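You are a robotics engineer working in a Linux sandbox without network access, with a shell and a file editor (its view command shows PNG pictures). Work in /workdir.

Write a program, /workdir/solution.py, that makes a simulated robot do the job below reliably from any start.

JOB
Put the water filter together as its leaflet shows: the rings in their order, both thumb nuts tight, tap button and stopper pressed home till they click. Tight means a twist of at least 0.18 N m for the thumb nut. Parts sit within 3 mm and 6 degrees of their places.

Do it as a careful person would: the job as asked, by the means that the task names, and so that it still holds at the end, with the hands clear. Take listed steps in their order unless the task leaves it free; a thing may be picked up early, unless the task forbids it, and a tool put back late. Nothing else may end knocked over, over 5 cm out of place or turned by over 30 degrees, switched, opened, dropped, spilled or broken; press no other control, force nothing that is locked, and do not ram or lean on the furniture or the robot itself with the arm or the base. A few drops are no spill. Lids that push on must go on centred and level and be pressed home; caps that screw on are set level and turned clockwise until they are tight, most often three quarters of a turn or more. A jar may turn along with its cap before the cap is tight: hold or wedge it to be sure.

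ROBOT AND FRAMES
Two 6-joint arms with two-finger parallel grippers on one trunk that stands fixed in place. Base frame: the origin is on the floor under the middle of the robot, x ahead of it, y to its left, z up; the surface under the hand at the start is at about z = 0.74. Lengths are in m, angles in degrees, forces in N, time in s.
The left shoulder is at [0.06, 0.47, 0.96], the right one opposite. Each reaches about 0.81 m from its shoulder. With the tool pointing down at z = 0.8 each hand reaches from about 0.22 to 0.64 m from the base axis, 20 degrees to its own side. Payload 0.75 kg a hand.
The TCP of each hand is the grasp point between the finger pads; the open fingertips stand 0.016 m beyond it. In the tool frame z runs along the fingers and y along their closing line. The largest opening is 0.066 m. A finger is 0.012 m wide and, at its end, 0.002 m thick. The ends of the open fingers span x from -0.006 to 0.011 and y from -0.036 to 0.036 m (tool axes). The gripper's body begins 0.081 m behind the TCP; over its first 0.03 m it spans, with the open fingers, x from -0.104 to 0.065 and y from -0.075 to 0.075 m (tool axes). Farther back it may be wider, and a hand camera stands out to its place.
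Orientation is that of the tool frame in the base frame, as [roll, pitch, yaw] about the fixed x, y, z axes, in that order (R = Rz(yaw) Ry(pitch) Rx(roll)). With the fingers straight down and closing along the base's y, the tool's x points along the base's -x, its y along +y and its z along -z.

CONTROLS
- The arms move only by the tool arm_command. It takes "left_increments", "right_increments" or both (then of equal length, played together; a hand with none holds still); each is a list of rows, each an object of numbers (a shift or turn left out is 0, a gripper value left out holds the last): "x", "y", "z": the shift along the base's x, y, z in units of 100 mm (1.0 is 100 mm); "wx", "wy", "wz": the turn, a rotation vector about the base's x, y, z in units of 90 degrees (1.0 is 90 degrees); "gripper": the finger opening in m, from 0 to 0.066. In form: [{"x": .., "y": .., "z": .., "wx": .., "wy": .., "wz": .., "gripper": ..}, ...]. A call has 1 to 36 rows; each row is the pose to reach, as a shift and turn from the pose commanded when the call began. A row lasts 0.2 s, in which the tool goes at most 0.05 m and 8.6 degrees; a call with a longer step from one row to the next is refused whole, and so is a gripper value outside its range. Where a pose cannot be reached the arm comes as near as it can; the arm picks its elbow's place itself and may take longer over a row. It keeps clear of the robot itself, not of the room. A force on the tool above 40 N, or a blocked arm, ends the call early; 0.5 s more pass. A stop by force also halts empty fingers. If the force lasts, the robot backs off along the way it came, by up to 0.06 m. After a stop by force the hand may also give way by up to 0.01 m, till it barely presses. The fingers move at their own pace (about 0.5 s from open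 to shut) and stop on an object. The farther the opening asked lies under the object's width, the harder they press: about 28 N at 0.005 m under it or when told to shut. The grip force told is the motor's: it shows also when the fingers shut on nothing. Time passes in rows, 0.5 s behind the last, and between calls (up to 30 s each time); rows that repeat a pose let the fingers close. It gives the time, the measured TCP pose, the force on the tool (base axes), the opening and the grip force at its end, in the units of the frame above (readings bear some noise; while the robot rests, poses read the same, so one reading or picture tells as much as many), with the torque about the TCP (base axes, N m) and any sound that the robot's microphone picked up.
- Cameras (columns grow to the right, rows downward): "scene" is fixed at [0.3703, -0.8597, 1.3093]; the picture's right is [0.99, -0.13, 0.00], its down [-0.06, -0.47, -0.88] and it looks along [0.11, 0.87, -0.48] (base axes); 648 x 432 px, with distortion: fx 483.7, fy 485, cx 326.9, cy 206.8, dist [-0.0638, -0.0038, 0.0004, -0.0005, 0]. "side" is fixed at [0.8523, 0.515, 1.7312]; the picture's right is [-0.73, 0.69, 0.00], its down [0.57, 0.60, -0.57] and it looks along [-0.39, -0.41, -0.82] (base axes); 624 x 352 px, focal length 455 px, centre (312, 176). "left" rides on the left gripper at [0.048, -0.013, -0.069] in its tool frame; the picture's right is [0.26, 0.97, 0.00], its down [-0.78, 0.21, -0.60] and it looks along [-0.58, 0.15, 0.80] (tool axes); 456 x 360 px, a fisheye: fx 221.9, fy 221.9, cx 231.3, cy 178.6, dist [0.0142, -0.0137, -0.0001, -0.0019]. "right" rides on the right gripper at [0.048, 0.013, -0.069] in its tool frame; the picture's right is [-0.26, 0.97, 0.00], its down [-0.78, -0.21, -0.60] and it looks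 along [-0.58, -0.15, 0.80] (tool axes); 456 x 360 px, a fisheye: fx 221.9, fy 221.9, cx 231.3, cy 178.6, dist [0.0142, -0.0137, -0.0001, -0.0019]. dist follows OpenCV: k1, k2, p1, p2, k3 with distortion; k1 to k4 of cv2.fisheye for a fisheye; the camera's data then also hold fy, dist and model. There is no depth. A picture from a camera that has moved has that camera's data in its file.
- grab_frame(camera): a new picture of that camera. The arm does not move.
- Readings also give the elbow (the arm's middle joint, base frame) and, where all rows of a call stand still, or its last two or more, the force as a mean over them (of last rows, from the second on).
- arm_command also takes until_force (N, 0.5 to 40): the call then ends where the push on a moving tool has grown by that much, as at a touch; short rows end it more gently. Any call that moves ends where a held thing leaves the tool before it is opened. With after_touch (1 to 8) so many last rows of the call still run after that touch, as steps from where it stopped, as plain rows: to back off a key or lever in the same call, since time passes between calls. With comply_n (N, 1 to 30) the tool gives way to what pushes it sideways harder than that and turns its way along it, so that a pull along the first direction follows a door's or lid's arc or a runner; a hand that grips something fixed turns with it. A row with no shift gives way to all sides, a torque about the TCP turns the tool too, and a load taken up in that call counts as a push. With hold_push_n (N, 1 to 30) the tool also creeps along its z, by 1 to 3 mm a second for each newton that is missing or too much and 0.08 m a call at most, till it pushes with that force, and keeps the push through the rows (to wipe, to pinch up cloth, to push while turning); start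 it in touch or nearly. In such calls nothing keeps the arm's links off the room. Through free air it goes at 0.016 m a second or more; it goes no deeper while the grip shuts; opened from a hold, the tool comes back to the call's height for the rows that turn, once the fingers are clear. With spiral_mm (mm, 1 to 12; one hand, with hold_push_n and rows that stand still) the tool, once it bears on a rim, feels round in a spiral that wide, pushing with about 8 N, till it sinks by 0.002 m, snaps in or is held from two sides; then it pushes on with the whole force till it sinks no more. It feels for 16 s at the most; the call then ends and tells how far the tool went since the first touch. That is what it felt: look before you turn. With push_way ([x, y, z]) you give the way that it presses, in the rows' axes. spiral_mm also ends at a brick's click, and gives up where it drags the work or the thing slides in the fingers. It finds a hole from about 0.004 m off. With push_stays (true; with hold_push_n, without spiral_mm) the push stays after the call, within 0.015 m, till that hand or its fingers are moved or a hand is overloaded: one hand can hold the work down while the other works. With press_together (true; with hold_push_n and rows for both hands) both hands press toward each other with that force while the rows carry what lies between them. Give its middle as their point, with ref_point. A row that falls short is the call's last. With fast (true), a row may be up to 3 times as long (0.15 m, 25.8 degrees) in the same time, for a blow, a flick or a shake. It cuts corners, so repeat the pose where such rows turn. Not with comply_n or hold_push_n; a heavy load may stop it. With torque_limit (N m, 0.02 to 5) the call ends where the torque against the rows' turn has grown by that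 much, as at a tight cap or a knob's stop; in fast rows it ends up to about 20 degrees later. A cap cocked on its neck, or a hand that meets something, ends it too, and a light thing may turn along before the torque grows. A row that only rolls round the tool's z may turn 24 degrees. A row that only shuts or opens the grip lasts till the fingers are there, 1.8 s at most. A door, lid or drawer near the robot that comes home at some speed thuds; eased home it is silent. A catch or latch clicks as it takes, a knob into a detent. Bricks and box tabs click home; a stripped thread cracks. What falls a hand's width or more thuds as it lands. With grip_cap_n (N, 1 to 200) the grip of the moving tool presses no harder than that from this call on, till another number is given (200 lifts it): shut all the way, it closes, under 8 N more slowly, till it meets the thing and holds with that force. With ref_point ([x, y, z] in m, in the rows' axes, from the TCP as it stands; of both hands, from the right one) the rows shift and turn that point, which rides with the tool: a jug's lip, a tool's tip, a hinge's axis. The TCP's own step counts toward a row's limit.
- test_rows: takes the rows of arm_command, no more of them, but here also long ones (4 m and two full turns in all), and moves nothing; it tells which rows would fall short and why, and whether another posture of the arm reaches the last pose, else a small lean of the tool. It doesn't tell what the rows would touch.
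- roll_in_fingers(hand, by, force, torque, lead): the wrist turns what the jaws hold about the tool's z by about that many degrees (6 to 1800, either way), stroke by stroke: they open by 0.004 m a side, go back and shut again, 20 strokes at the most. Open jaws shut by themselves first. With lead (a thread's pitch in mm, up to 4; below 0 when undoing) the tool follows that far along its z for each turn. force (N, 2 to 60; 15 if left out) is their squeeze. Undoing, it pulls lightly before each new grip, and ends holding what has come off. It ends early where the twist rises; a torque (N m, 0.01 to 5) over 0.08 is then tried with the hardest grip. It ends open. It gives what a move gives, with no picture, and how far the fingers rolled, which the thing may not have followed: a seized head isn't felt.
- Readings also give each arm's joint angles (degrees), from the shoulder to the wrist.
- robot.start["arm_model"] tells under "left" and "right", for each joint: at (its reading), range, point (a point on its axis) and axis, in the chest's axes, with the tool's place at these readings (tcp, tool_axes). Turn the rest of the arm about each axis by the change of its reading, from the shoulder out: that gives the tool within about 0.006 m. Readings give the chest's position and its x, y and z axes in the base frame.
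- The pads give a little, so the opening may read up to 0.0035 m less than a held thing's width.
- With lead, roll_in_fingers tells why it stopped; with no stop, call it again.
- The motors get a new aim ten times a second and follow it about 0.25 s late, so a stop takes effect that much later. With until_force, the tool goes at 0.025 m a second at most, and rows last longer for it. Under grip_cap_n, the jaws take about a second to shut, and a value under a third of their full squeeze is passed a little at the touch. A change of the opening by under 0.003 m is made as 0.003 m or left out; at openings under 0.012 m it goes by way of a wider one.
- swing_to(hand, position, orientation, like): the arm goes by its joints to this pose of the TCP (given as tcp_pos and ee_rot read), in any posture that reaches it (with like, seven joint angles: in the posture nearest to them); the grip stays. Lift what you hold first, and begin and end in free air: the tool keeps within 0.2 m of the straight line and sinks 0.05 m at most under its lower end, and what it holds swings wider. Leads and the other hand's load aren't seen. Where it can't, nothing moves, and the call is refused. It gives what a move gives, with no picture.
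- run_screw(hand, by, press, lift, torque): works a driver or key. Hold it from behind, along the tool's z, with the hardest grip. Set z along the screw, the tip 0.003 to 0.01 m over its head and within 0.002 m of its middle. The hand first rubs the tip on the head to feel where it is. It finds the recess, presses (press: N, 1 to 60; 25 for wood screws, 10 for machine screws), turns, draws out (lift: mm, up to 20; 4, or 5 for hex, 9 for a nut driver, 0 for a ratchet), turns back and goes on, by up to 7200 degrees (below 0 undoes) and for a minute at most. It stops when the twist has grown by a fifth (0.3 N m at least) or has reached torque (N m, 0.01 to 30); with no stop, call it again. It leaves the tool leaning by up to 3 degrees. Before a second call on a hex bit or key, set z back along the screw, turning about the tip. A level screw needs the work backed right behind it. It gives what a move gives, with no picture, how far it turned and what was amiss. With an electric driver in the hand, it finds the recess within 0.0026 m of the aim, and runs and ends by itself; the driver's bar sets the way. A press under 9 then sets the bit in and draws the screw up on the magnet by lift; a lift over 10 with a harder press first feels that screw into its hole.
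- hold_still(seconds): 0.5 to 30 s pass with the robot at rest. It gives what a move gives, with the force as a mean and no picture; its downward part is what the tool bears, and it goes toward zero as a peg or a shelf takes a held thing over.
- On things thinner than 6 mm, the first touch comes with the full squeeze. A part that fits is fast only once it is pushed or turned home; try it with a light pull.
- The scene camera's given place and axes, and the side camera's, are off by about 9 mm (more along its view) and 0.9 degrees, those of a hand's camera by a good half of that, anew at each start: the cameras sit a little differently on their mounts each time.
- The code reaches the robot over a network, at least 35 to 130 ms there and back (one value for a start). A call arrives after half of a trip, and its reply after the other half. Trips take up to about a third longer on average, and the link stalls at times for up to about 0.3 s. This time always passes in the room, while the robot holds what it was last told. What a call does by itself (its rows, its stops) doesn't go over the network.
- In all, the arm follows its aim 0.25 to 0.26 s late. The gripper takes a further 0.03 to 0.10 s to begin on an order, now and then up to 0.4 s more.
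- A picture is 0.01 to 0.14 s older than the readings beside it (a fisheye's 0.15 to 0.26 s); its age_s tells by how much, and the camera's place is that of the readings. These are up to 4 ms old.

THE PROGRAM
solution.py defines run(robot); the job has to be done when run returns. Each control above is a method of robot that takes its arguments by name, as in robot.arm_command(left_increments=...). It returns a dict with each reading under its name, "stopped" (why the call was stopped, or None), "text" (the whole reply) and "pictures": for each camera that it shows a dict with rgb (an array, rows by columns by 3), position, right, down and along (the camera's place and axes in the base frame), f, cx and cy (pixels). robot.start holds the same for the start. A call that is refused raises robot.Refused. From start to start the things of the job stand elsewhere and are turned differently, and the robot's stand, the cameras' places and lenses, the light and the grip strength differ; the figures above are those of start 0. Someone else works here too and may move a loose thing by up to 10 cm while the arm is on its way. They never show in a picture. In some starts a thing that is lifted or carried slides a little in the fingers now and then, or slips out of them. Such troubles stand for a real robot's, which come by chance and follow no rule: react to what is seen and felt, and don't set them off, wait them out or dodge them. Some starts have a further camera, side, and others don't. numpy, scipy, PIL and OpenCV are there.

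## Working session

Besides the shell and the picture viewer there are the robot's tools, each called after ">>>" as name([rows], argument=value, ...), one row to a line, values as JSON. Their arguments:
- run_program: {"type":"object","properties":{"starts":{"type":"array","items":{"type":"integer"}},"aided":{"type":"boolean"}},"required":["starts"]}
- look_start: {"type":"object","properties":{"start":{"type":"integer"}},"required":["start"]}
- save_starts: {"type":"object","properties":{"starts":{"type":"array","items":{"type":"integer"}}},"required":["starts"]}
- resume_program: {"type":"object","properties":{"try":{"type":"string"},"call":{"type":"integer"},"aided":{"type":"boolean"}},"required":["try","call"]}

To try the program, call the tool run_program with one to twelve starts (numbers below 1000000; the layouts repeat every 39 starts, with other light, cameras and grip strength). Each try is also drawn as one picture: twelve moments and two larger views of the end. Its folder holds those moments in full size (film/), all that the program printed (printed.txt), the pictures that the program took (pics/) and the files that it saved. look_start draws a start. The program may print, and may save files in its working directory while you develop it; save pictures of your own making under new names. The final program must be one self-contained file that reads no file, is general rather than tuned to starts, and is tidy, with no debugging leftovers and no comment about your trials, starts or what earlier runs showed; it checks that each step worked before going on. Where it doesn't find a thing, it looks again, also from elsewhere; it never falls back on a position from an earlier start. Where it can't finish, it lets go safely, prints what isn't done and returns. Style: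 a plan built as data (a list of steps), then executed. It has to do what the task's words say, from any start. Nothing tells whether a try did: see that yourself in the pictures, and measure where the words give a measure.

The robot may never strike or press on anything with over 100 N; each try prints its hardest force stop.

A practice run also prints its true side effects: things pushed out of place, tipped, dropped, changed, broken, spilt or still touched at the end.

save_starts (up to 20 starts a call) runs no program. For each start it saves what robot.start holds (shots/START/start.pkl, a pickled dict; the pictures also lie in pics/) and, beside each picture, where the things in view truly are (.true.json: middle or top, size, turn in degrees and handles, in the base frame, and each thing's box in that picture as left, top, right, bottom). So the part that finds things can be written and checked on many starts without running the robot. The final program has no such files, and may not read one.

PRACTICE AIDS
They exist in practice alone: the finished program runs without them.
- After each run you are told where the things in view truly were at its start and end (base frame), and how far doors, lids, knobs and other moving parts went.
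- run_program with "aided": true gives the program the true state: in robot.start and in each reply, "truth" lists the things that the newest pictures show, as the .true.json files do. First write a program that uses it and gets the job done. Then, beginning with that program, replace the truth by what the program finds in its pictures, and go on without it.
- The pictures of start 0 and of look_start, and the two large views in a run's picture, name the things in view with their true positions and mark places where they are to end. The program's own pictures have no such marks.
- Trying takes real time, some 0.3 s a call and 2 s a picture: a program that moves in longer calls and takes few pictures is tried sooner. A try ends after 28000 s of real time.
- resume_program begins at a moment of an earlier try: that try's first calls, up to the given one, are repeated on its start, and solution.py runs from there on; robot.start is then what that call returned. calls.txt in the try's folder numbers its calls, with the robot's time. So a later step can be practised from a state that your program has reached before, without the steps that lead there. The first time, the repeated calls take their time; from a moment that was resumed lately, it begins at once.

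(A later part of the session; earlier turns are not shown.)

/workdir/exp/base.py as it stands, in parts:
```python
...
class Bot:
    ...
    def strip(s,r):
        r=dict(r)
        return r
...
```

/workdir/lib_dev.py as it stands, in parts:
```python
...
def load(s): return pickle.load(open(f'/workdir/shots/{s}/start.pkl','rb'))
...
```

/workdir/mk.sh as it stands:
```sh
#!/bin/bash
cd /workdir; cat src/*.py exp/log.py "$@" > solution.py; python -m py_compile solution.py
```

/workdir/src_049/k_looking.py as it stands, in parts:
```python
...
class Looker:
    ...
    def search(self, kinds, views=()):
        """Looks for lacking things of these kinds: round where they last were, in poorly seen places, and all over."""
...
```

View /workdir/runs/049_start305/film.png

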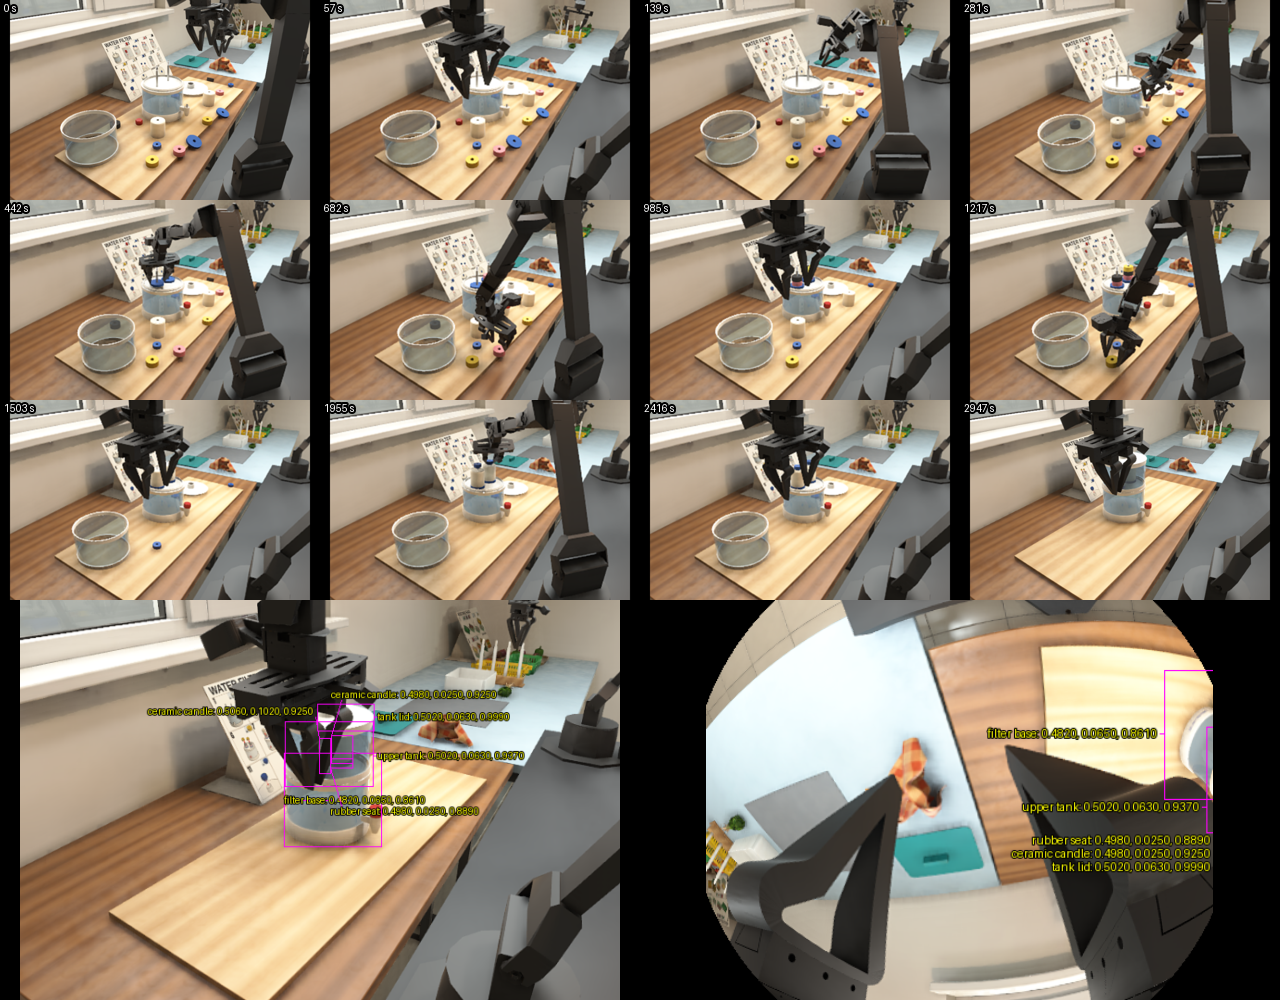

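```bash
cd /workdir; ls runs/049_start305/pics | sed -n '1,8p;590,600p'; cat runs/049_start305/pics/$(ls runs/049_start305/pics | grep json | sed -n 30p); cat exp/log.py; cat summ.py; cat q6.py
```

```text
000_left.json
000_left.png
000_right.json
000_right.png
000_scene.json
000_scene.png
000_side.json
000_side.png
967_left.png
974_left.json
974_left.png
981_left.json
981_left.png
988_left.json
988_left.png
995_left.json
995_left.png
{"position": [0.3747, -0.0196, 1.0224], "right": [-0.7311, 0.6228, -0.2786], "down": [-0.0157, 0.3927, 0.9195], "along": [0.6822, 0.6767, -0.2773], "f": 221.9, "cx": 231.3, "cy": 178.6, "fy": 221.9, "dist": [0.0142, -0.0137, -0.0001, -0.0019], "model": "fisheye", "age_s": 0.176}

# ======== development trace
import pickle, time, functools, traceback, sys
np.set_printoptions(suppress=True,linewidth=200)
def say(*a): open('out.txt','a').write('  '*DEPTH[0]+' '.join(str(np.round(x,2)) if isinstance(x,(np.ndarray,float)) else str(x) for x in a)+'\n')
DEPTH=[0]; SNAPS=[]; G={}
class Logged:
    def __init__(s,r): s.r=r; s.start=r.start; s.Refused=r.Refused; s.log=[('start',{},dict(r.start))]; s.time=0; s.truth=[]; G['robot']=s
    def __getattr__(s,n):
        def f(**k):
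            r=getattr(s.r,n)(**k); d=dict(r); d.pop('text',None)
            if d.get('pictures'): d['pictures']={c:{**p,'rgb':cv2.imencode('.png',np.asarray(p['rgb'],np.uint8))[1]} for c,p in d['pictures'].items()}
            s.log.append((n,k,d)); s.time=r.get('time',s.time)
            if n=='grab_frame': s.truth=r.get('truth') or []
            if r.get('heard') or r.get('stopped'): say('!!',len(s.log)-1,r.get('heard'),r.get('stopped'))
            return r
        return f
    def done(s): pickle.dump(s.log,open('log.pkl','wb')); pickle.dump(SNAPS,open('snaps.pkl','wb'))
def brief(x):
    if isinstance(x,Thing): return f"{x.kind.name}{(x.place*1e3).round(1).tolist()}t{tilt_of(x.pose):.0f}"
    if isinstance(x,Arm): return x.name
    if isinstance(x,Move): return f"{x.arm.name} lean{180-tilt_of(x.tool):.0f} c{x.cost:.1f} ->{'FINAL' if x.stop.final else (x.stop.pose[:3,3].round(2).tolist(),round(tilt_of(x.stop.pose)))}"
    if isinstance(x,Step): return f"{x} {x.place[1]}"
    if isinstance(x,(float,np.floating)): return f"{x:.4g}"
    if isinstance(x,tuple): return ' '.join(map(brief,x))
    if isinstance(x,Kind): return x.name
    return ''
def snap(name,args):
    w=G.get('w')
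    if w: SNAPS.append(dict(name=name,call=len(G['robot'].log),args=[brief(a) for a in args],errors=[a.calibration.errors.copy() for a in w.arms],board=w.room.board,backdrop=None,
        things=[(t.kind.name,t.pose.copy(),[a.calibration for a in w.arms].index(t.holder) if t.holder else None,t in w.built.values()) for t in w.room.things],
        thing=[(a.kind.name,a.pose.copy()) for a in args if isinstance(a,Thing)]))
def traced(f,name,head=True,after=None):
    @functools.wraps(f)
    def g(*a,**k):
        snap(name,a); t=time.process_time()
        if head: say(f"{name} [{len(G['robot'].log)} {G['robot'].time:.0f}s]",' '.join(filter(None,map(brief,a))))
        DEPTH[0]+=head
        try: r=f(*a,**k)
        except Exception as e:
            if not getattr(e,'told',0): say('XX',name,type(e).__name__,e); e.told=1
            raise
        finally: DEPTH[0]-=head
        if not head or after: say(f"={name}",brief(r),after(r,*a) if after else '',f'cpu{time.process_time()-t:.0f}' if time.process_time()-t>3 else '')
        return r
    return g
def true_near(name,p):
    c=[o for o in G['robot'].truth if o['name']==name and 'centre' in o]
    o=min(c,key=lambda o:norm(np.array(o['centre'])-p),default=None)
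    return f"true{((np.array(o['centre'])-p)*1e3).round(1).tolist()}t{o['tilt']}" if o else ''
for n in ('survey','search','draw_base','fetch','draw_base_near','fetch_early','fit','press','tighten','recover','pick','set_down','find_base_again','line_up'): setattr(Assembler,n,traced(getattr(Assembler,n),n))
Assembler.inspect=traced(Assembler.inspect,'inspect',False,lambda r,w,t:('from '+brief(t)+' '+true_near(t.kind.name,(r or t).place)))
Assembler.check=traced(Assembler.check,'check',False,lambda r,w,s,p,v:f"{len(v)} miss{((p.place-w.goal(s,[]).pose[:3,3])*1e3).round(1)} a{G['a']:.2f} "+true_near(p.kind.name,p.place))
Assembler.see_in_hand=traced(Assembler.see_in_hand,'see_in_hand',False,lambda r,w,a,v:f"{(a.held.place*1e3).round(1)} ax{np.degrees(np.arcsin(a.held.axis[:2])).round(1)} a{agreement([v],a.held):.2f} op{a.opening*1e3:.1f}")
Assembler.base_stands=traced(Assembler.base_stands,'base_stands',False,lambda r,w,v:f"{r} a{G['a']:.2f}")
Assembler.measure_base=traced(Assembler.measure_base,'measure_base',False,lambda r,w,v,g:f"{r} {(w.base.place[:2]*1e3).round(1)} {deg(math.atan2(w.base.pose[1,0],w.base.pose[0,0])):.1f} a{G['a']:.2f}")
Arm.close_in=traced(Arm.close_in,'close_in',False,lambda r,a,g,p,*w:f"aside{((carry(a.tool,p)-carry(g,p))[:2]*1e3).round(1)}")
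Arm.lower=traced(Arm.lower,'lower',False)
plan_move=traced(plan_move,'plan_move',False); plan_fetch=traced(plan_fetch,'plan_fetch',False); find_blocker=traced(find_blocker,'find_blocker',False)
plan_stroke=traced(plan_stroke,'plan_stroke',False,lambda r,*a:f"{len(r[1])*4}deg lean{180-tilt_of(r[1][0]) if len(r[1]) else 0:.0f}")
_rec=recognise
def recognise(*a,**k):
    r=_rec(*a,**k)
    if k.get('guess'): say('rec',brief(r))
    return r
_agr=agreement
def agreement(*a,**k): G['a']=_agr(*a,**k); return G['a']
_run=run; _init=Assembler.__init__
def _i(s,r): _init(s,r); G['w']=s
Assembler.__init__=_i
def run(robot):
    robot=Logged(robot)
    try: _run(robot)
    except Exception: say(traceback.format_exc()); print('CRASH')
    finally: say('cpu',time.process_time()); robot.done()
def true_of(name,p):
    c=[o for o in G['robot'].truth if o['name']==name and 'centre' in o]
    o=min(c,key=lambda o:norm(np.array(o['centre'])-p),default=None)
    return f"true{o['centre']} yaw{o['yaw']}" if o else ''
def _st(r,w,a,n,c):
    m=[x[2] for x in G['robot'].log[-4:] if x[0]=='arm_command' and 'torque_limit' in x[1]][-1]
    return f"{r[0]}/{c} {(n.place*1e3).round(1)} a{G['a']:.2f} off{((carry(a.tool,PINCH)-n.place)*1e3).round(1)} M{m[a.name+'_moment'][2]} "+true_of('thumb nut',n.place)
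Assembler.stroke=traced(Assembler.stroke,'stroke',False,_st)
import sys,glob,re
for d in sorted(sum((glob.glob(f'runs/{a}*') for a in sys.argv[1:]),[])):
    try: L=open(d+'/out.txt').read().split('\n')
    except: continue
    out=[]; cur=None; xx={}
    for l in L:
        m=re.match(r'(survey|prepare|draw_base_near|fetch_early|fit|press|tighten) \[(\d+) (\d+)s\] ?(.*)',l)
        if m:
            w=m[4].split(); name=m[1] if not w else m[1][0]+':'+w[2][:4].replace('tap','btn')+('-' if w[-1]=='-39' else '')
            if w and w[2]=='tank': name='f:lid'
            if not cur or cur['n']!=name: cur=dict(n=name,c=int(m[2]),ev=[]); out.append(cur)
        elif cur:
            s=l.strip(); ev=cur['ev']
            if s.startswith('XX'): ev.append('X('+' '.join(s.split()[3:]).replace('the ','')[:38]+')')
            elif s.startswith('line_up'): ev.append('L')
            elif s.startswith('=see_in_hand') and ev and ev[-1][0]=='L' and l.startswith('    '): ev[-1]+='.'
            elif s.startswith('set_down'): ev.append('S')
            elif s.startswith('fetch'): ev.append('F')
            elif s.startswith('draw_base'): ev.append('D')
            elif s.startswith('find_base_again'): ev.append('B')
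            elif s.startswith('=inspect  from'): ev.append('?')
            elif s.startswith('=stroke'): ev.append('s') if not(ev and ev[-1][0]=='s') else ev.__setitem__(-1,'s%d'%(int(ev[-1][1:] or 1)+1))
            elif s.startswith('!!') and 'torque' in s: ev.append('T')
            elif s.startswith('!!') and 'snap' not in s: ev.append('!('+' '.join(s.split()[2:]).replace('None','').replace('stopped in row','')[:50]+')')
    print(d[5:],' | '.join(f"{o['n']}@{o['c']} "+' '.join(o['ev'][:14]) for o in out if o['ev'] not in ([],['L.'],['L..'],['L...'])),'|| last',out[-1]['n'] if out else '',L[-2][:60])
import sys,glob,re,numpy as np
rows=[]
for d in sorted(sum((glob.glob(f'runs/{a}*') for a in sys.argv[1:]),[])):
    cur=None; L=open(d+'/out.txt').read().split('\n')
    for l in L:
        m=re.search(r'=plan_stroke (\w+)\s+(\d+)deg lean(\d+)',l)
        if m: cur=dict(d=d[5:],lay=int(d.split('start')[1])%39,arm=m[1],deg=int(m[2]),lean=int(m[3]),P=[]); rows.append(cur)
        m=re.search(r'=stroke\s+(\d+)/\d+ \[(.*?)\]',l)
        if m: cur['P'].append([float(x) for x in m[2].split()])
for r in sorted(rows,key=lambda r:(r['lean'],-r['deg'])):
    P=np.array(r['P'])
    if len(P): print(r['d'],r['lay'],r['arm'],r['deg'],r['lean'],len(P),P[0,:2].round(),'drift',(P[-1]-P[0])[:2].round(1))
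```

```bash
cd /workdir; cat > z1.py <<'EOF'
import sys,json,glob,re,numpy as np
d=sys.argv[1]; lo,hi=(int(sys.argv[2]),int(sys.argv[3])) if len(sys.argv)>2 else (0,9999)
calls=[l.split() for l in open(d+'/calls.txt')]; T={int(c[0]):float(c[1]) for c in calls}
P=sorted((int(re.search(r'/(\d+)_',f)[1]),f) for f in glob.glob(d+'/pics/*.json'))
out=[]
for n,f in P:
    if n and lo<=n<=hi:
        j=json.load(open(f)); p=np.array(j['position']); a=np.array(j['along']); tip=p+0.1*a
        out.append(f"{n}{f[-10:-5].strip('_')[0].upper()} {T.get(n,0):.0f}s ({tip[0]*100:.0f},{tip[1]*100:.0f},{tip[2]*100:.0f})")
print(' | '.join(out))
EOF
python z1.py runs/049_start305 100 9999
```

```text
(no output)
```

```bash
cd /workdir; sed -i "s#re.search(r'/(\\\\d+)_',f)#re.search(r'pics/(\\\\d+)_',f)#" z1.py; grep -n "re.search" z1.py; python z1.py runs/049_start305 100 9999
```

```text
4:P=sorted((int(re.search(r'pics/(\d+)_',f)[1]),f) for f in glob.glob(d+'/pics/*.json'))
102L 265s (55,17,81) | 115L 277s (54,17,81) | 119L 282s (40,7,88) | 131L 295s (40,7,85) | 140L 326s (40,7,85) | 152L 339s (41,7,85) | 157L 347s (40,7,87) | 160L 350s (29,-6,81) | 164R 354s (29,-6,81) | 169L 363s (26,-6,80) | 182L 390s (27,-6,80) | 184L 394s (51,1,102) | 194L 404s (51,1,99) | 208L 425s (51,1,94) | 210L 427s (31,14,80) | 212L 429s (33,21,79) | 215L 433s (29,18,80) | 231L 469s (29,19,80) | 235L 479s (53,9,102) | 246L 490s (52,9,98) | 261L 509s (52,9,94) | 264R 513s (37,-23,81) | 267R 516s (38,-29,79) | 270R 518s (36,-23,82) | 286R 551s (36,-23,82) | 289R 558s (52,2,102) | 299R 585s (52,2,99) | 309R 614s (52,2,99) | 321R 653s (52,2,95) | 325L 664s (33,22,80) | 332L 682s (46,12,103) | 335R 684s (49,-3,100) | 339L 689s (51,15,99) | 342R 691s (42,2,102) | 345L 695s (48,14,101) | 353L 707s (43,8,104) |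 356R 710s (50,-3,100) | 359L 713s (50,15,99) | 363R 721s (42,3,102) | 366L 725s (48,13,101) | 368L 727s (33,26,81) | 370L 736s (33,23,81) | 372L 740s (32,26,81) | 388L 766s (32,26,81) | 390L 770s (52,9,102) | 400L 785s (52,9,99) | 411L 796s (52,9,95) | 415R 799s (48,-38,81) | 418R 806s (46,-44,78) | 420R 810s (46,-41,81) | 435R 843s (46,-41,80) | 438R 846s (52,2,102) | 449R 860s (52,2,99) | 460R 873s (51,3,99) | 472R 898s (51,3,97) | 475L 912s (61,24,82) | 477L 920s (61,26,82) | 480L 923s (62,26,82) | 491L 934s (62,26,82) | 493L 938s (52,9,102) | 504L 950s (52,10,99) | 516L 974s (52,9,97) | 518L 977s (31,2,81) | 521R 985s (31,4,82) | 525L 1001s (32,4,82) | 539L 1042s (32,4,82) | 541L 1048s (52,2,102) | 551L 1060s (51,2,99) | 559L 1087s (51,1,99) | 561L 1093s (40,32,81) | 568L 1118s (50,13,102) | 572R 1129s (49,-3,100) | 575L 1135s (40,4,103) | 579L 1140s (50,15,99) | 583R 1156s (40,3,101) | 587L 1171s (40,32,81) | 589L 1178s (39,38,80) | 591L 1182s (37,35,81) | 605R 1212s (42,5,103) | 608L 1215s (49,12,103) | 612R 1219s (47,-4,99) | 615L 1226s (50,15,99) | 618L 1230s (39,4,102) | 620L 1232s (38,31,80) | 622L 1234s (39,33,80) | 625L 1236s (36,37,80) | 633R 1248s (47,0,103) | 637L 1260s (45,10,104) | 640R 1272s (46,-2,102) | 643L 1277s (52,15,98) | 645L 1280s (40,6,103) | 647L 1282s (39,35,82) | 649L 1284s (36,39,80) | 651L 1285s (38,37,82) | 667L 1305s (38,37,81) | 669L 1308s (52,10,102) | 680L 1320s (52,10,99) | 688L 1337s (52,10,99) | 691R 1347s (37,-10,86) | 694L 1353s (37,-10,86) | 696L 1359s (37,-12,85) | 708L 1385s (37,-12,85) | 711L 1388s (51,2,104) | 721L 1398s (51,2,101) | 732L 1414s (51,2,100) | 741L 1430s (52,2,104) | 744R 1434s (47,0,103) | 746R 1437s (47,-4,99) | 749R 1440s (41,4,102) | 751R 1442s (49,-1,103) | 753R 1444s (42,2,102) | 769L 1464s (51,2,100) |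 780L 1475s (51,2,101) | 793L 1492s (51,2,100) | 796L 1496s (45,19,87) | 798L 1498s (47,21,85) | 800L 1506s (44,20,84) | 813L 1529s (43,20,84) | 815L 1531s (52,9,104) | 824L 1545s (52,9,100) | 835L 1556s (52,9,100) | 844L 1580s (52,9,100) | 854L 1590s (52,9,99) | 858R 1595s (36,-34,79) | 860R 1600s (36,-40,78) | 863R 1604s (34,-35,82) | 878R 1621s (34,-35,82) | 880R 1622s (51,3,102) | 890R 1641s (51,2,99) | 895R 1654s (52,2,102) | 898L 1660s (42,26,81) | 900L 1666s (42,27,80) | 902L 1672s (40,27,81) | 916L 1708s (40,27,81) | 918L 1712s (52,9,102) | 927L 1735s (52,9,99) | 933L 1748s (52,9,102) | 935L 1753s (51,1,101) | 945L 1778s (51,2,99) | 952L 1795s (51,2,99) | 959L 1814s (51,2,99) | 967L 1832s (51,2,99) | 974L 1850s (51,2,99) | 981L 1868s (51,2,99) | 988L 1885s (51,2,99) | 995L 1904s (51,2,99) | 1003L 1924s (51,2,99) | 1010L 1942s (51,2,99) | 1017L 1961s (51,2,99) | 1024L 1980s (51,2,99) | 1031L 1992s (51,2,98) | 1039L 2012s (51,2,98) | 1046L 2033s (51,2,98) | 1053L 2040s (51,2,98) | 1060L 2058s (51,2,98) | 1067L 2078s (51,2,98) | 1074L 2098s (51,2,98) | 1082L 2122s (51,2,98) | 1088L 2138s (51,2,98) | 1094L 2158s (50,2,101) | 1096L 2164s (50,13,102) | 1099R 2173s (46,1,103) | 1101R 2178s (47,-4,100) | 1104L 2186s (39,4,102) | 1106L 2193s (48,14,101) | 1108L 2199s (52,9,101) | 1118L 2226s (52,11,98) | 1126L 2247s (52,11,98) | 1133L 2267s (51,11,98) | 1140L 2287s (51,11,98) | 1147L 2305s (51,11,98) | 1154L 2325s (52,11,98) | 1161L 2345s (51,11,98) | 1169L 2373s (51,11,98) | 1176L 2388s (51,11,98) | 1183L 2404s (51,11,98) | 1190L 2427s (51,11,98) | 1197L 2445s (52,11,98) | 1204L 2468s (52,11,98) | 1212L 2489s (51,11,98) | 1219L 2503s (51,11,98) | 1226L 2525s (51,11,98) | 1233L 2540s (51,11,98) | 1238L 2547s (51,11,97) | 1244L 2557s (52,10,101) | 1246L 2561s (49,13,102) |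 1249R 2568s (46,1,104) | 1251R 2572s (47,-4,100) | 1255L 2582s (39,4,103) | 1258L 2588s (52,15,98) | 1260L 2591s (57,39,97) | 1262L 2595s (58,50,90) | 1264L 2598s (54,49,88) | 1266L 2602s (56,32,90) | 1268L 2605s (55,53,84) | 1271R 2608s (33,-6,86) | 1274L 2620s (33,6,86) | 1276L 2624s (32,11,86) | 1279R 2634s (33,-1,86) | 1281R 2636s (33,-5,87) | 1284L 2639s (33,6,86) | 1286L 2641s (33,9,86) | 1289R 2643s (33,-3,86) | 1292L 2647s (31,53,103) | 1294L 2652s (29,47,104) | 1296L 2657s (49,49,103) | 1298L 2659s (58,32,102) | 1300L 2661s (49,15,102) | 1302L 2663s (33,0,104) | 1305L 2664s (30,13,105) | 1307L 2668s (28,30,102) | 1309L 2670s (29,21,104) | 1311L 2672s (55,26,104) | 1313L 2674s (35,40,104) | 1315L 2676s (50,53,103) | 1318R 2679s (31,-53,103) | 1320R 2683s (29,-47,104) | 1322R 2686s (48,-49,103) | 1324R 2690s (58,-32,102) | 1326R 2695s (49,-15,102) | 1328R 2700s (33,-0,105) | 1330R 2706s (30,-13,104) | 1332R 2713s (28,-30,103) | 1334R 2716s (29,-21,104) | 1336R 2718s (55,-26,104) | 1338R 2720s (35,-40,104) | 1340R 2722s (50,-53,102) | 1343L 2731s (59,44,97) | 1345L 2737s (61,49,95) | 1347L 2742s (63,36,89) | 1359L 2780s (63,37,89) | 1361L 2782s (42,4,108) | 1372L 2793s (42,4,99) | 1383L 2832s (42,4,99) | 1389L 2846s (42,4,102) | 1391L 2848s (49,12,109) | 1394R 2851s (52,-4,105) | 1396R 2853s (49,-21,90) | 1398R 2855s (50,-32,85) | 1400R 2860s (52,-24,83) | 1410R 2871s (51,-24,84) | 1412R 2872s (51,6,106) | 1415L 2876s (49,13,102) | 1418L 2879s (38,2,100) | 1420L 2881s (46,12,103) | 1422L 2882s (39,5,103) | 1424L 2885s (40,9,103) | 1435R 2896s (52,6,102) | 1440R 2906s (51,6,106) | 1443L 2913s (49,13,111) | 1446R 2917s (52,-4,108) | 1448R 2919s (54,-10,81) | 1452R 2922s (49,-10,80) | 1455R 2927s (53,-6,83) | 1467R 2947s (52,-7,83) | 1469R 0s (51,6,107) | 1481R 0s (51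,6,104) | 1491R 0s (51,6,104) | 1501R 0s (51,6,104) | 1508R 0s (51,6,108) | 1511L 0s (51,5,109)
```

```bash
cd /workdir; cat > z2.py <<'EOF'
import sys,glob,cv2,numpy as np
d=sys.argv[1]; ims=[]
for n in sys.argv[2:]:
    f=glob.glob(f'{d}/pics/{int(n):03d}_*.png')[0]; a=cv2.imread(f); a=cv2.resize(a,(456,360)); cv2.putText(a,f.split('/')[-1],(4,18),0,0.6,(0,255,0),2); ims.append(a)
while len(ims)%3: ims.append(ims[0]*0)
cv2.imwrite('v/a.png',np.vstack([np.hstack(ims[i:i+3]) for i in range(0,len(ims),3)]))
EOF
python z2.py runs/049_start305 321 325 332 561 587 591 620 625 651; tail -3 runs/049_start305/calls.txt; cut -d' ' -f4 runs/049_start305/calls.txt | sort | uniq -c; ls runs/049_start305/pics/*.png | wc -l
```

```text
1465 2940.2 s arm_command
1466 2941.6 s arm_command
1467 2946.6 s arm_command
   1172 arm_command
    295 grab_frame
299
```

View /workdir/v/a.png

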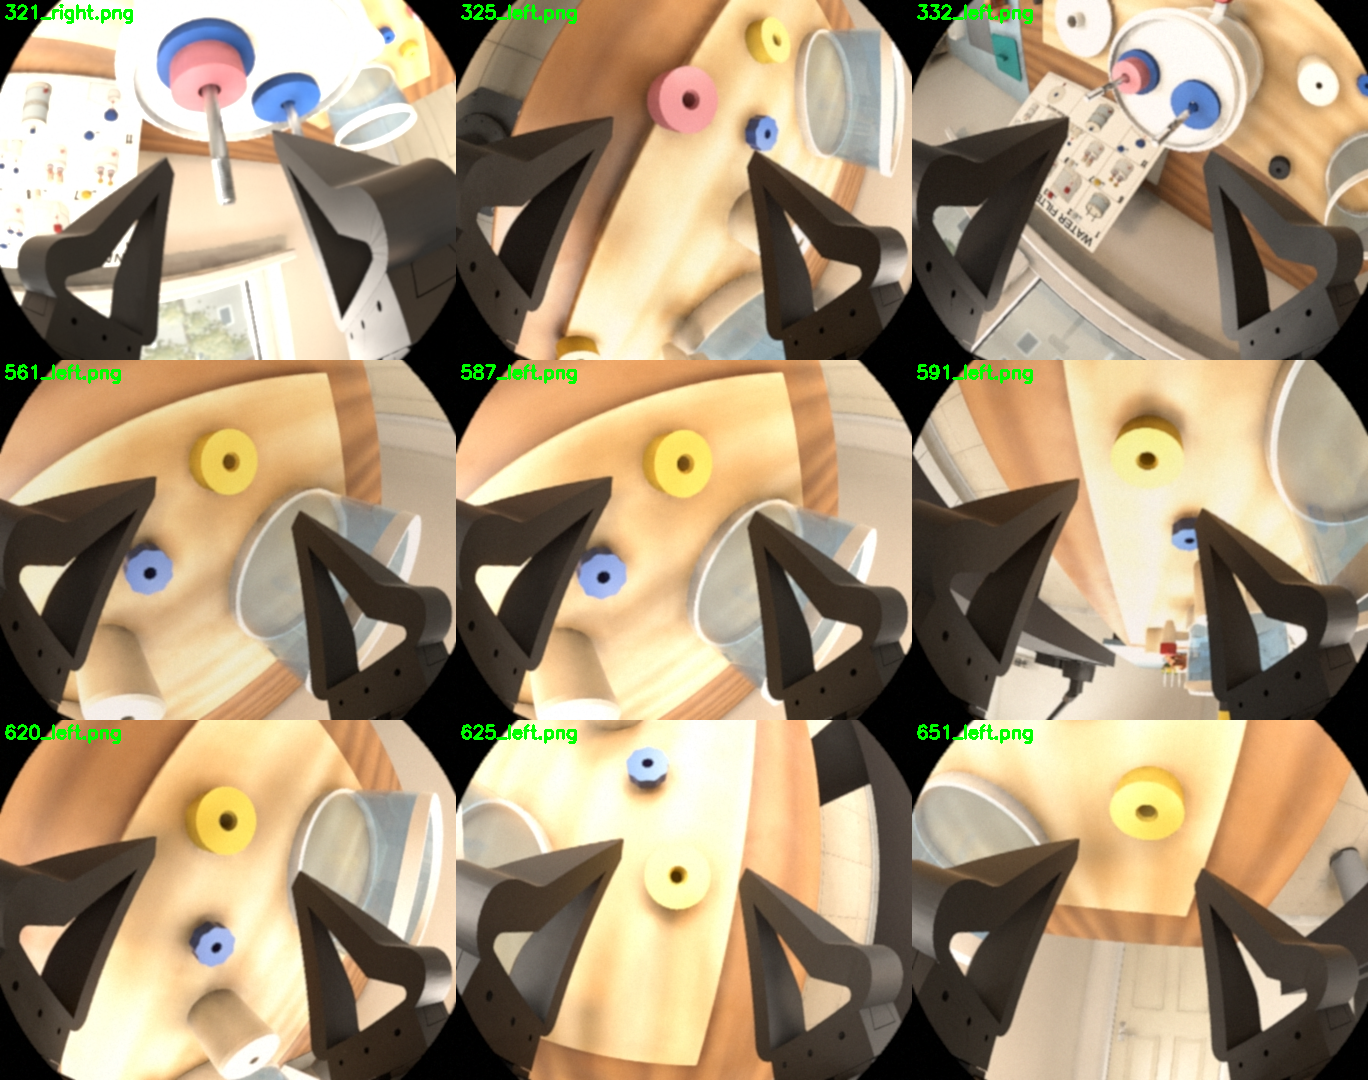

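```bash
cd /workdir; cp solution.py final_049.py; ./mk.sh
```

```text
(no output)
```

>>> run_program(starts=[305,294,304])

```text
start 305: the program ran to its end; ended at 2358 s after 1197 calls; force stops 0; side effects: none; picture: runs/050_start305/film.png
truly, at the start (base frame, m): filter base middle [0.487, 0.064, 0.861], turned -94.0 degrees; rubber seat middle [0.305, 0.189, 0.755], turned 1.0 degrees; mineral ring middle [0.322, 0.269, 0.761], turned -73.0 degrees; upper tank middle [0.576, 0.403, 0.804], turned 9.0 degrees; carbon ring middle [0.606, 0.253, 0.761], turned 74.0 degrees; ceramic candle middle [0.438, 0.213, 0.783], turned -94.0 degrees; rubber seat middle [0.284, -0.062, 0.754], turned 160.0 degrees; mineral ring middle [0.359, -0.242, 0.761], turned 74.0 degrees; carbon ring middle [0.466, -0.396, 0.755], turned -117.0 degrees; sand ring middle [0.369, 0.358, 0.761], turned 161.0 degrees; sand ring middle [0.313, 0.044, 0.761], turned -31.0 degrees; ceramic candle middle [0.368, -0.109, 0.783], turned -112.0 degrees; tank lid middle [0.506, -0.218, 0.769], turned -94.0 degrees; thumb nut middle [0.399, 0.282, 0.76], turned -131.0 degrees; thumb nut middle [0.339, -0.361, 0.76], turned 178.0 degrees; filler stopper middle [0.518, -0.072, 0.764], turned 157.0 degrees
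truly, at the end (base frame, m): filter base middle [0.483, 0.065, 0.861], turned -94.0 degrees; rubber seat middle [0.505, 0.103, 0.889], turned 158.0 degrees; mineral ring middle [0.505, 0.103, 0.903], turned 13.0 degrees; upper tank middle [0.503, 0.064, 0.937], turned -86.0 degrees; carbon ring middle [0.506, 0.102, 0.921], turned -10.0 degrees; ceramic candle middle [0.506, 0.102, 0.925], turned -46.0 degrees; rubber seat middle [0.5, 0.025, 0.889], turned -76.0 degrees; mineral ring middle [0.499, 0.025, 0.903], turned 3.0 degrees; carbon ring middle [0.499, 0.025, 0.921], turned 32.0 degrees; sand ring middle [0.505, 0.102, 0.939], turned -126.0 degrees; sand ring middle [0.499, 0.025, 0.939], turned -77.0 degrees; ceramic candle middle [0.5, 0.025, 0.925], turned -85.0 degrees; tank lid middle [0.503, 0.064, 0.999], turned -9.0 degrees; thumb nut middle [0.505, 0.103, 0.964], turned -152.0 degrees; thumb nut middle [0.5, 0.025, 0.964], turned 7.0 degrees; filler stopper middle [0.503, 0.064, 1.018], turned 123.0 degrees
The filter is put together.

start 294: the program ran to its end; ended at 2356 s after 1296 calls; force stops 0; side effects: none; picture: runs/050_start294/film.png
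truly, at the start (base frame, m): filter base middle [0.471, -0.018, 0.861], turned -86.0 degrees; rubber seat middle [0.274, 0.039, 0.754], turned -118.0 degrees; mineral ring middle [0.364, 0.301, 0.761], turned -167.0 degrees; upper tank middle [0.55, 0.351, 0.804], turned 158.0 degrees; carbon ring middle [0.291, 0.167, 0.761], turned -66.0 degrees; ceramic candle middle [0.479, 0.143, 0.783], turned -58.0 degrees; rubber seat middle [0.298, -0.425, 0.753], turned 112.0 degrees; mineral ring middle [0.333, -0.293, 0.761], turned -164.0 degrees; carbon ring middle [0.331, -0.144, 0.761], turned 5.0 degrees; sand ring middle [0.286, 0.35, 0.761], turned -132.0 degrees; sand ring middle [0.298, -0.069, 0.761], turned 14.0 degrees; ceramic candle middle [0.481, -0.167, 0.783], turned 57.0 degrees; tank lid middle [0.537, -0.304, 0.769], turned 3.0 degrees; thumb nut middle [0.39, 0.19, 0.76], turned -41.0 degrees; thumb nut middle [0.508, -0.446, 0.76], turned -101.0 degrees; filler stopper middle [0.603, -0.154, 0.764], turned 24.0 degrees
truly, at the end (base frame, m): filter base middle [0.47, -0.018, 0.861], turned -85.0 degrees; rubber seat middle [0.486, 0.023, 0.889], turned -25.0 degrees; mineral ring middle [0.487, 0.023, 0.903], turned 86.0 degrees; upper tank middle [0.49, -0.016, 0.937], turned -177.0 degrees; carbon ring middle [0.487, 0.023, 0.921], turned 18.0 degrees; ceramic candle middle [0.487, 0.022, 0.925], turned -21.0 degrees; rubber seat middle [0.493, -0.055, 0.889], turned 9.0 degrees; mineral ring middle [0.493, -0.054, 0.903], turned -54.0 degrees; carbon ring middle [0.493, -0.054, 0.921], turned 78.0 degrees; sand ring middle [0.486, 0.023, 0.939], turned -59.0 degrees; sand ring middle [0.493, -0.054, 0.939], turned 62.0 degrees; ceramic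 candle middle [0.494, -0.054, 0.925], turned 34.0 degrees; tank lid middle [0.491, -0.016, 0.999], turned 86.0 degrees; thumb nut middle [0.486, 0.023, 0.964], turned -50.0 degrees; thumb nut middle [0.493, -0.055, 0.964], turned -66.0 degrees; filler stopper middle [0.491, -0.016, 1.018], turned 12.0 degrees
The filter is put together.

start 304: the program ran to its end; ended at 3348 s after 1691 calls; force stops 0; side effects: none; picture: runs/050_start304/film.png
truly, at the start (base frame, m): filter base middle [0.54, -0.031, 0.861], turned -88.0 degrees; rubber seat middle [0.657, 0.203, 0.756], turned 55.0 degrees; mineral ring middle [0.389, 0.388, 0.761], turned -66.0 degrees; upper tank middle [0.535, 0.421, 0.803], turned 86.0 degrees; carbon ring middle [0.416, 0.254, 0.761], turned 13.0 degrees; ceramic candle middle [0.365, -0.072, 0.783], turned -139.0 degrees; rubber seat middle [0.446, -0.474, 0.756], turned -123.0 degrees; mineral ring middle [0.389, -0.347, 0.761], turned 149.0 degrees; carbon ring middle [0.404, -0.246, 0.761], turned -175.0 degrees; sand ring middle [0.397, 0.325, 0.761], turned -179.0 degrees; sand ring middle [0.544, 0.115, 0.761], turned -69.0 degrees; ceramic candle middle [0.486, -0.178, 0.783], turned -88.0 degrees; tank lid middle [0.553, -0.315, 0.769], turned -84.0 degrees; thumb nut middle [0.328, 0.3, 0.751], turned -140.0 degrees; thumb nut middle [0.568, -0.45, 0.76], turned -101.0 degrees; filler stopper middle [0.559, -0.18, 0.764], turned -76.0 degrees
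truly, at the end (base frame, m): filter base middle [0.57, -0.07, 0.861], turned -71.0 degrees; rubber seat middle [0.576, -0.027, 0.889], turned 24.0 degrees; mineral ring middle [0.576, -0.027, 0.903], turned -170.0 degrees; upper tank middle [0.588, -0.065, 0.937], turned 26.0 degrees; carbon ring middle [0.576, -0.028, 0.921], turned -41.0 degrees; ceramic candle middle [0.576, -0.027, 0.925], turned -134.0 degrees; rubber seat middle [0.601, -0.101, 0.889], turned 23.0 degrees; mineral ring middle [0.601, -0.101, 0.903], turned -100.0 degrees; carbon ring middle [0.601, -0.101, 0.921], turned -77.0 degrees; sand ring middle [0.576, -0.027, 0.939], turned 80.0 degrees; ceramic candle middle [0.601, -0.101, 0.925], turned -133.0 degrees; tank lid middle [0.588, -0.065, 0.999], turned -12.0 degrees; thumb nut middle [0.576, -0.027, 0.964], turned -89.0 degrees; thumb nut middle [0.6, -0.101, 0.964], turned -171.0 degrees; filler stopper middle [0.588, -0.065, 1.018], turned -123.0 degrees; tap button middle [0.478, -0.101, 0.823], turned 79.0 degrees
The filter is put together.
```

```bash
cd /workdir; python summ.py 050; cat > z3.py <<'EOF'
import sys,json,glob,re,numpy as np
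d=sys.argv[1]; lo,hi=int(sys.argv[2]),int(sys.argv[3])
calls=[l.split() for l in open(d+'/calls.txt')]
P=[x for x in sorted((int(re.search(r'pics/(\d+)_',f)[1]),f) for f in glob.glob(d+'/pics/*.json')) if x[0]]
k=0; last=0; o=[]
for c in calls:
    t=float(c[1]); s=f"{c[0]}:{t-last:.1f}"
    if c[3]=='grab_frame':
        n,f=P[k]; k+=1; j=json.load(open(f)); tip=np.array(j['position'])+0.1*np.array(j['along']); s=f"[{c[0]} pic{n}{f[-10:-5].strip('_')[0].upper()} ({tip[0]*100:.0f},{tip[1]*100:.0f},{tip[2]*100:.0f})]"
    if lo<=int(c[0])<=hi: o.append(s)
    last=t
print(' '.join(o))
EOF
python z3.py runs/049_start305 305 362; echo; python z3.py runs/049_start305 535 640
```

```text
050_start294 f:btn@73 L.... L... | t:thum@768 s17 T s T s B | t:thum-@925 s19 T s T s B | f:uppe@1097 L.... | f:lid@1172 B L. || last p:fill cpu 96.14
050_start304 t:thum@717 s20 T s !(  26 (right hand): the held thing left the tool; t) s X(fingers missed thumb nut) B X(filter's base is not where it was) B X(filter's base is not where it was) B X(filter's base is not where it was) B X(filter's base is not where it was) | t:thum-@1271 s28 T s T s B | f:uppe@1481 S L.. | f:lid@1560 B L. || last p:fill cpu 132.18
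050_start305 f:btn@70 ? L. | t:thum@724 s19 T s T s T s B | t:thum-@877 s16 T s T s | f:lid@1056 B L. || last p:fill cpu 97.59
305:4.3 [306 pic345L (48,14,101)] 307:4.0 308:1.0 309:1.0 310:1.2 311:1.4 312:3.9 [313 pic353L (43,8,104)] 314:5.1 315:4.6 [316 pic356R (50,-3,100)] 317:5.0 318:5.0 [319 pic359L (50,15,99)] 320:5.1 321:6.7 [322 pic363R (42,3,102)] 323:6.7 324:4.3 [325 pic366L (48,13,101)] 326:3.6 [327 pic368L (33,26,81)] 328:5.0 [329 pic370L (33,23,81)] 330:6.5 [331 pic372L (32,26,81)] 332:2.0 333:0.9 334:1.0 335:1.0 336:1.0 337:1.0 338:1.1 339:1.0 340:0.8 341:0.8 342:0.9 343:0.8 344:1.4 345:2.0 [346 pic388L (32,26,81)] 347:5.2 [348 pic390L (52,9,102)] 349:1.5 350:1.8 351:0.8 352:1.0 353:1.1 354:1.0 355:0.8 356:0.8 357:0.8 [358 pic400L (52,9,99)] 359:2.3 360:2.2 361:2.3 362:2.2

535:7.2 536:3.9 [537 pic587L (40,32,81)] 538:4.6 [539 pic589L (39,38,80)] 540:5.6 [541 pic591L (37,35,81)] 542:2.1 543:0.8 544:1.0 545:1.1 546:1.0 547:1.0 548:1.0 549:1.0 550:1.5 551:1.4 552:1.2 553:5.1 554:6.2 [555 pic605R (42,5,103)] 556:6.3 557:4.2 [558 pic608L (49,12,103)] 559:4.3 560:5.7 [561 pic612R (47,-4,99)] 562:5.7 563:5.0 [564 pic615L (50,15,99)] 565:5.3 566:5.0 [567 pic618L (39,4,102)] 568:3.9 [569 pic620L (38,31,80)] 570:4.2 [571 pic622L (39,33,80)] 572:5.9 573:4.4 [574 pic625L (36,37,80)] 575:2.0 576:1.0 577:1.1 578:1.4 579:1.4 580:4.5 581:5.4 [582 pic633R (47,0,103)] 583:5.5 584:4.4 [585 pic637L (45,10,104)] 586:4.5 587:6.4 [588 pic640R (46,-2,102)] 589:6.6 590:4.4 [591 pic643L (52,15,98)] 592:6.8 [593 pic645L (40,6,103)] 594:4.3 [595 pic647L (39,35,82)] 596:6.2 [597 pic649L (36,39,80)] 598:5.6 [599 pic651L (38,37,82)] 600:2.1 601:0.8 602:1.0 603:1.0 604:1.0 605:1.0 606:1.1 607:0.8 608:0.8 609:0.9 610:0.9 611:0.8 612:1.4 613:2.0 [614 pic667L (38,37,81)] 615:5.1 [616 pic669L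 (52,10,102)] 617:1.4 618:1.8 619:0.8 620:1.0 621:1.0 622:1.1 623:0.8 624:0.8 625:0.8 626:0.9 [627 pic680L (52,10,99)] 628:2.3 629:2.3 630:1.6 631:1.0 632:1.4 633:2.0 634:1.3 [635 pic688L (52,10,99)] 636:5.6 637:5.0 [638 pic691R (37,-10,86)] 639:5.4 640:6.7
```

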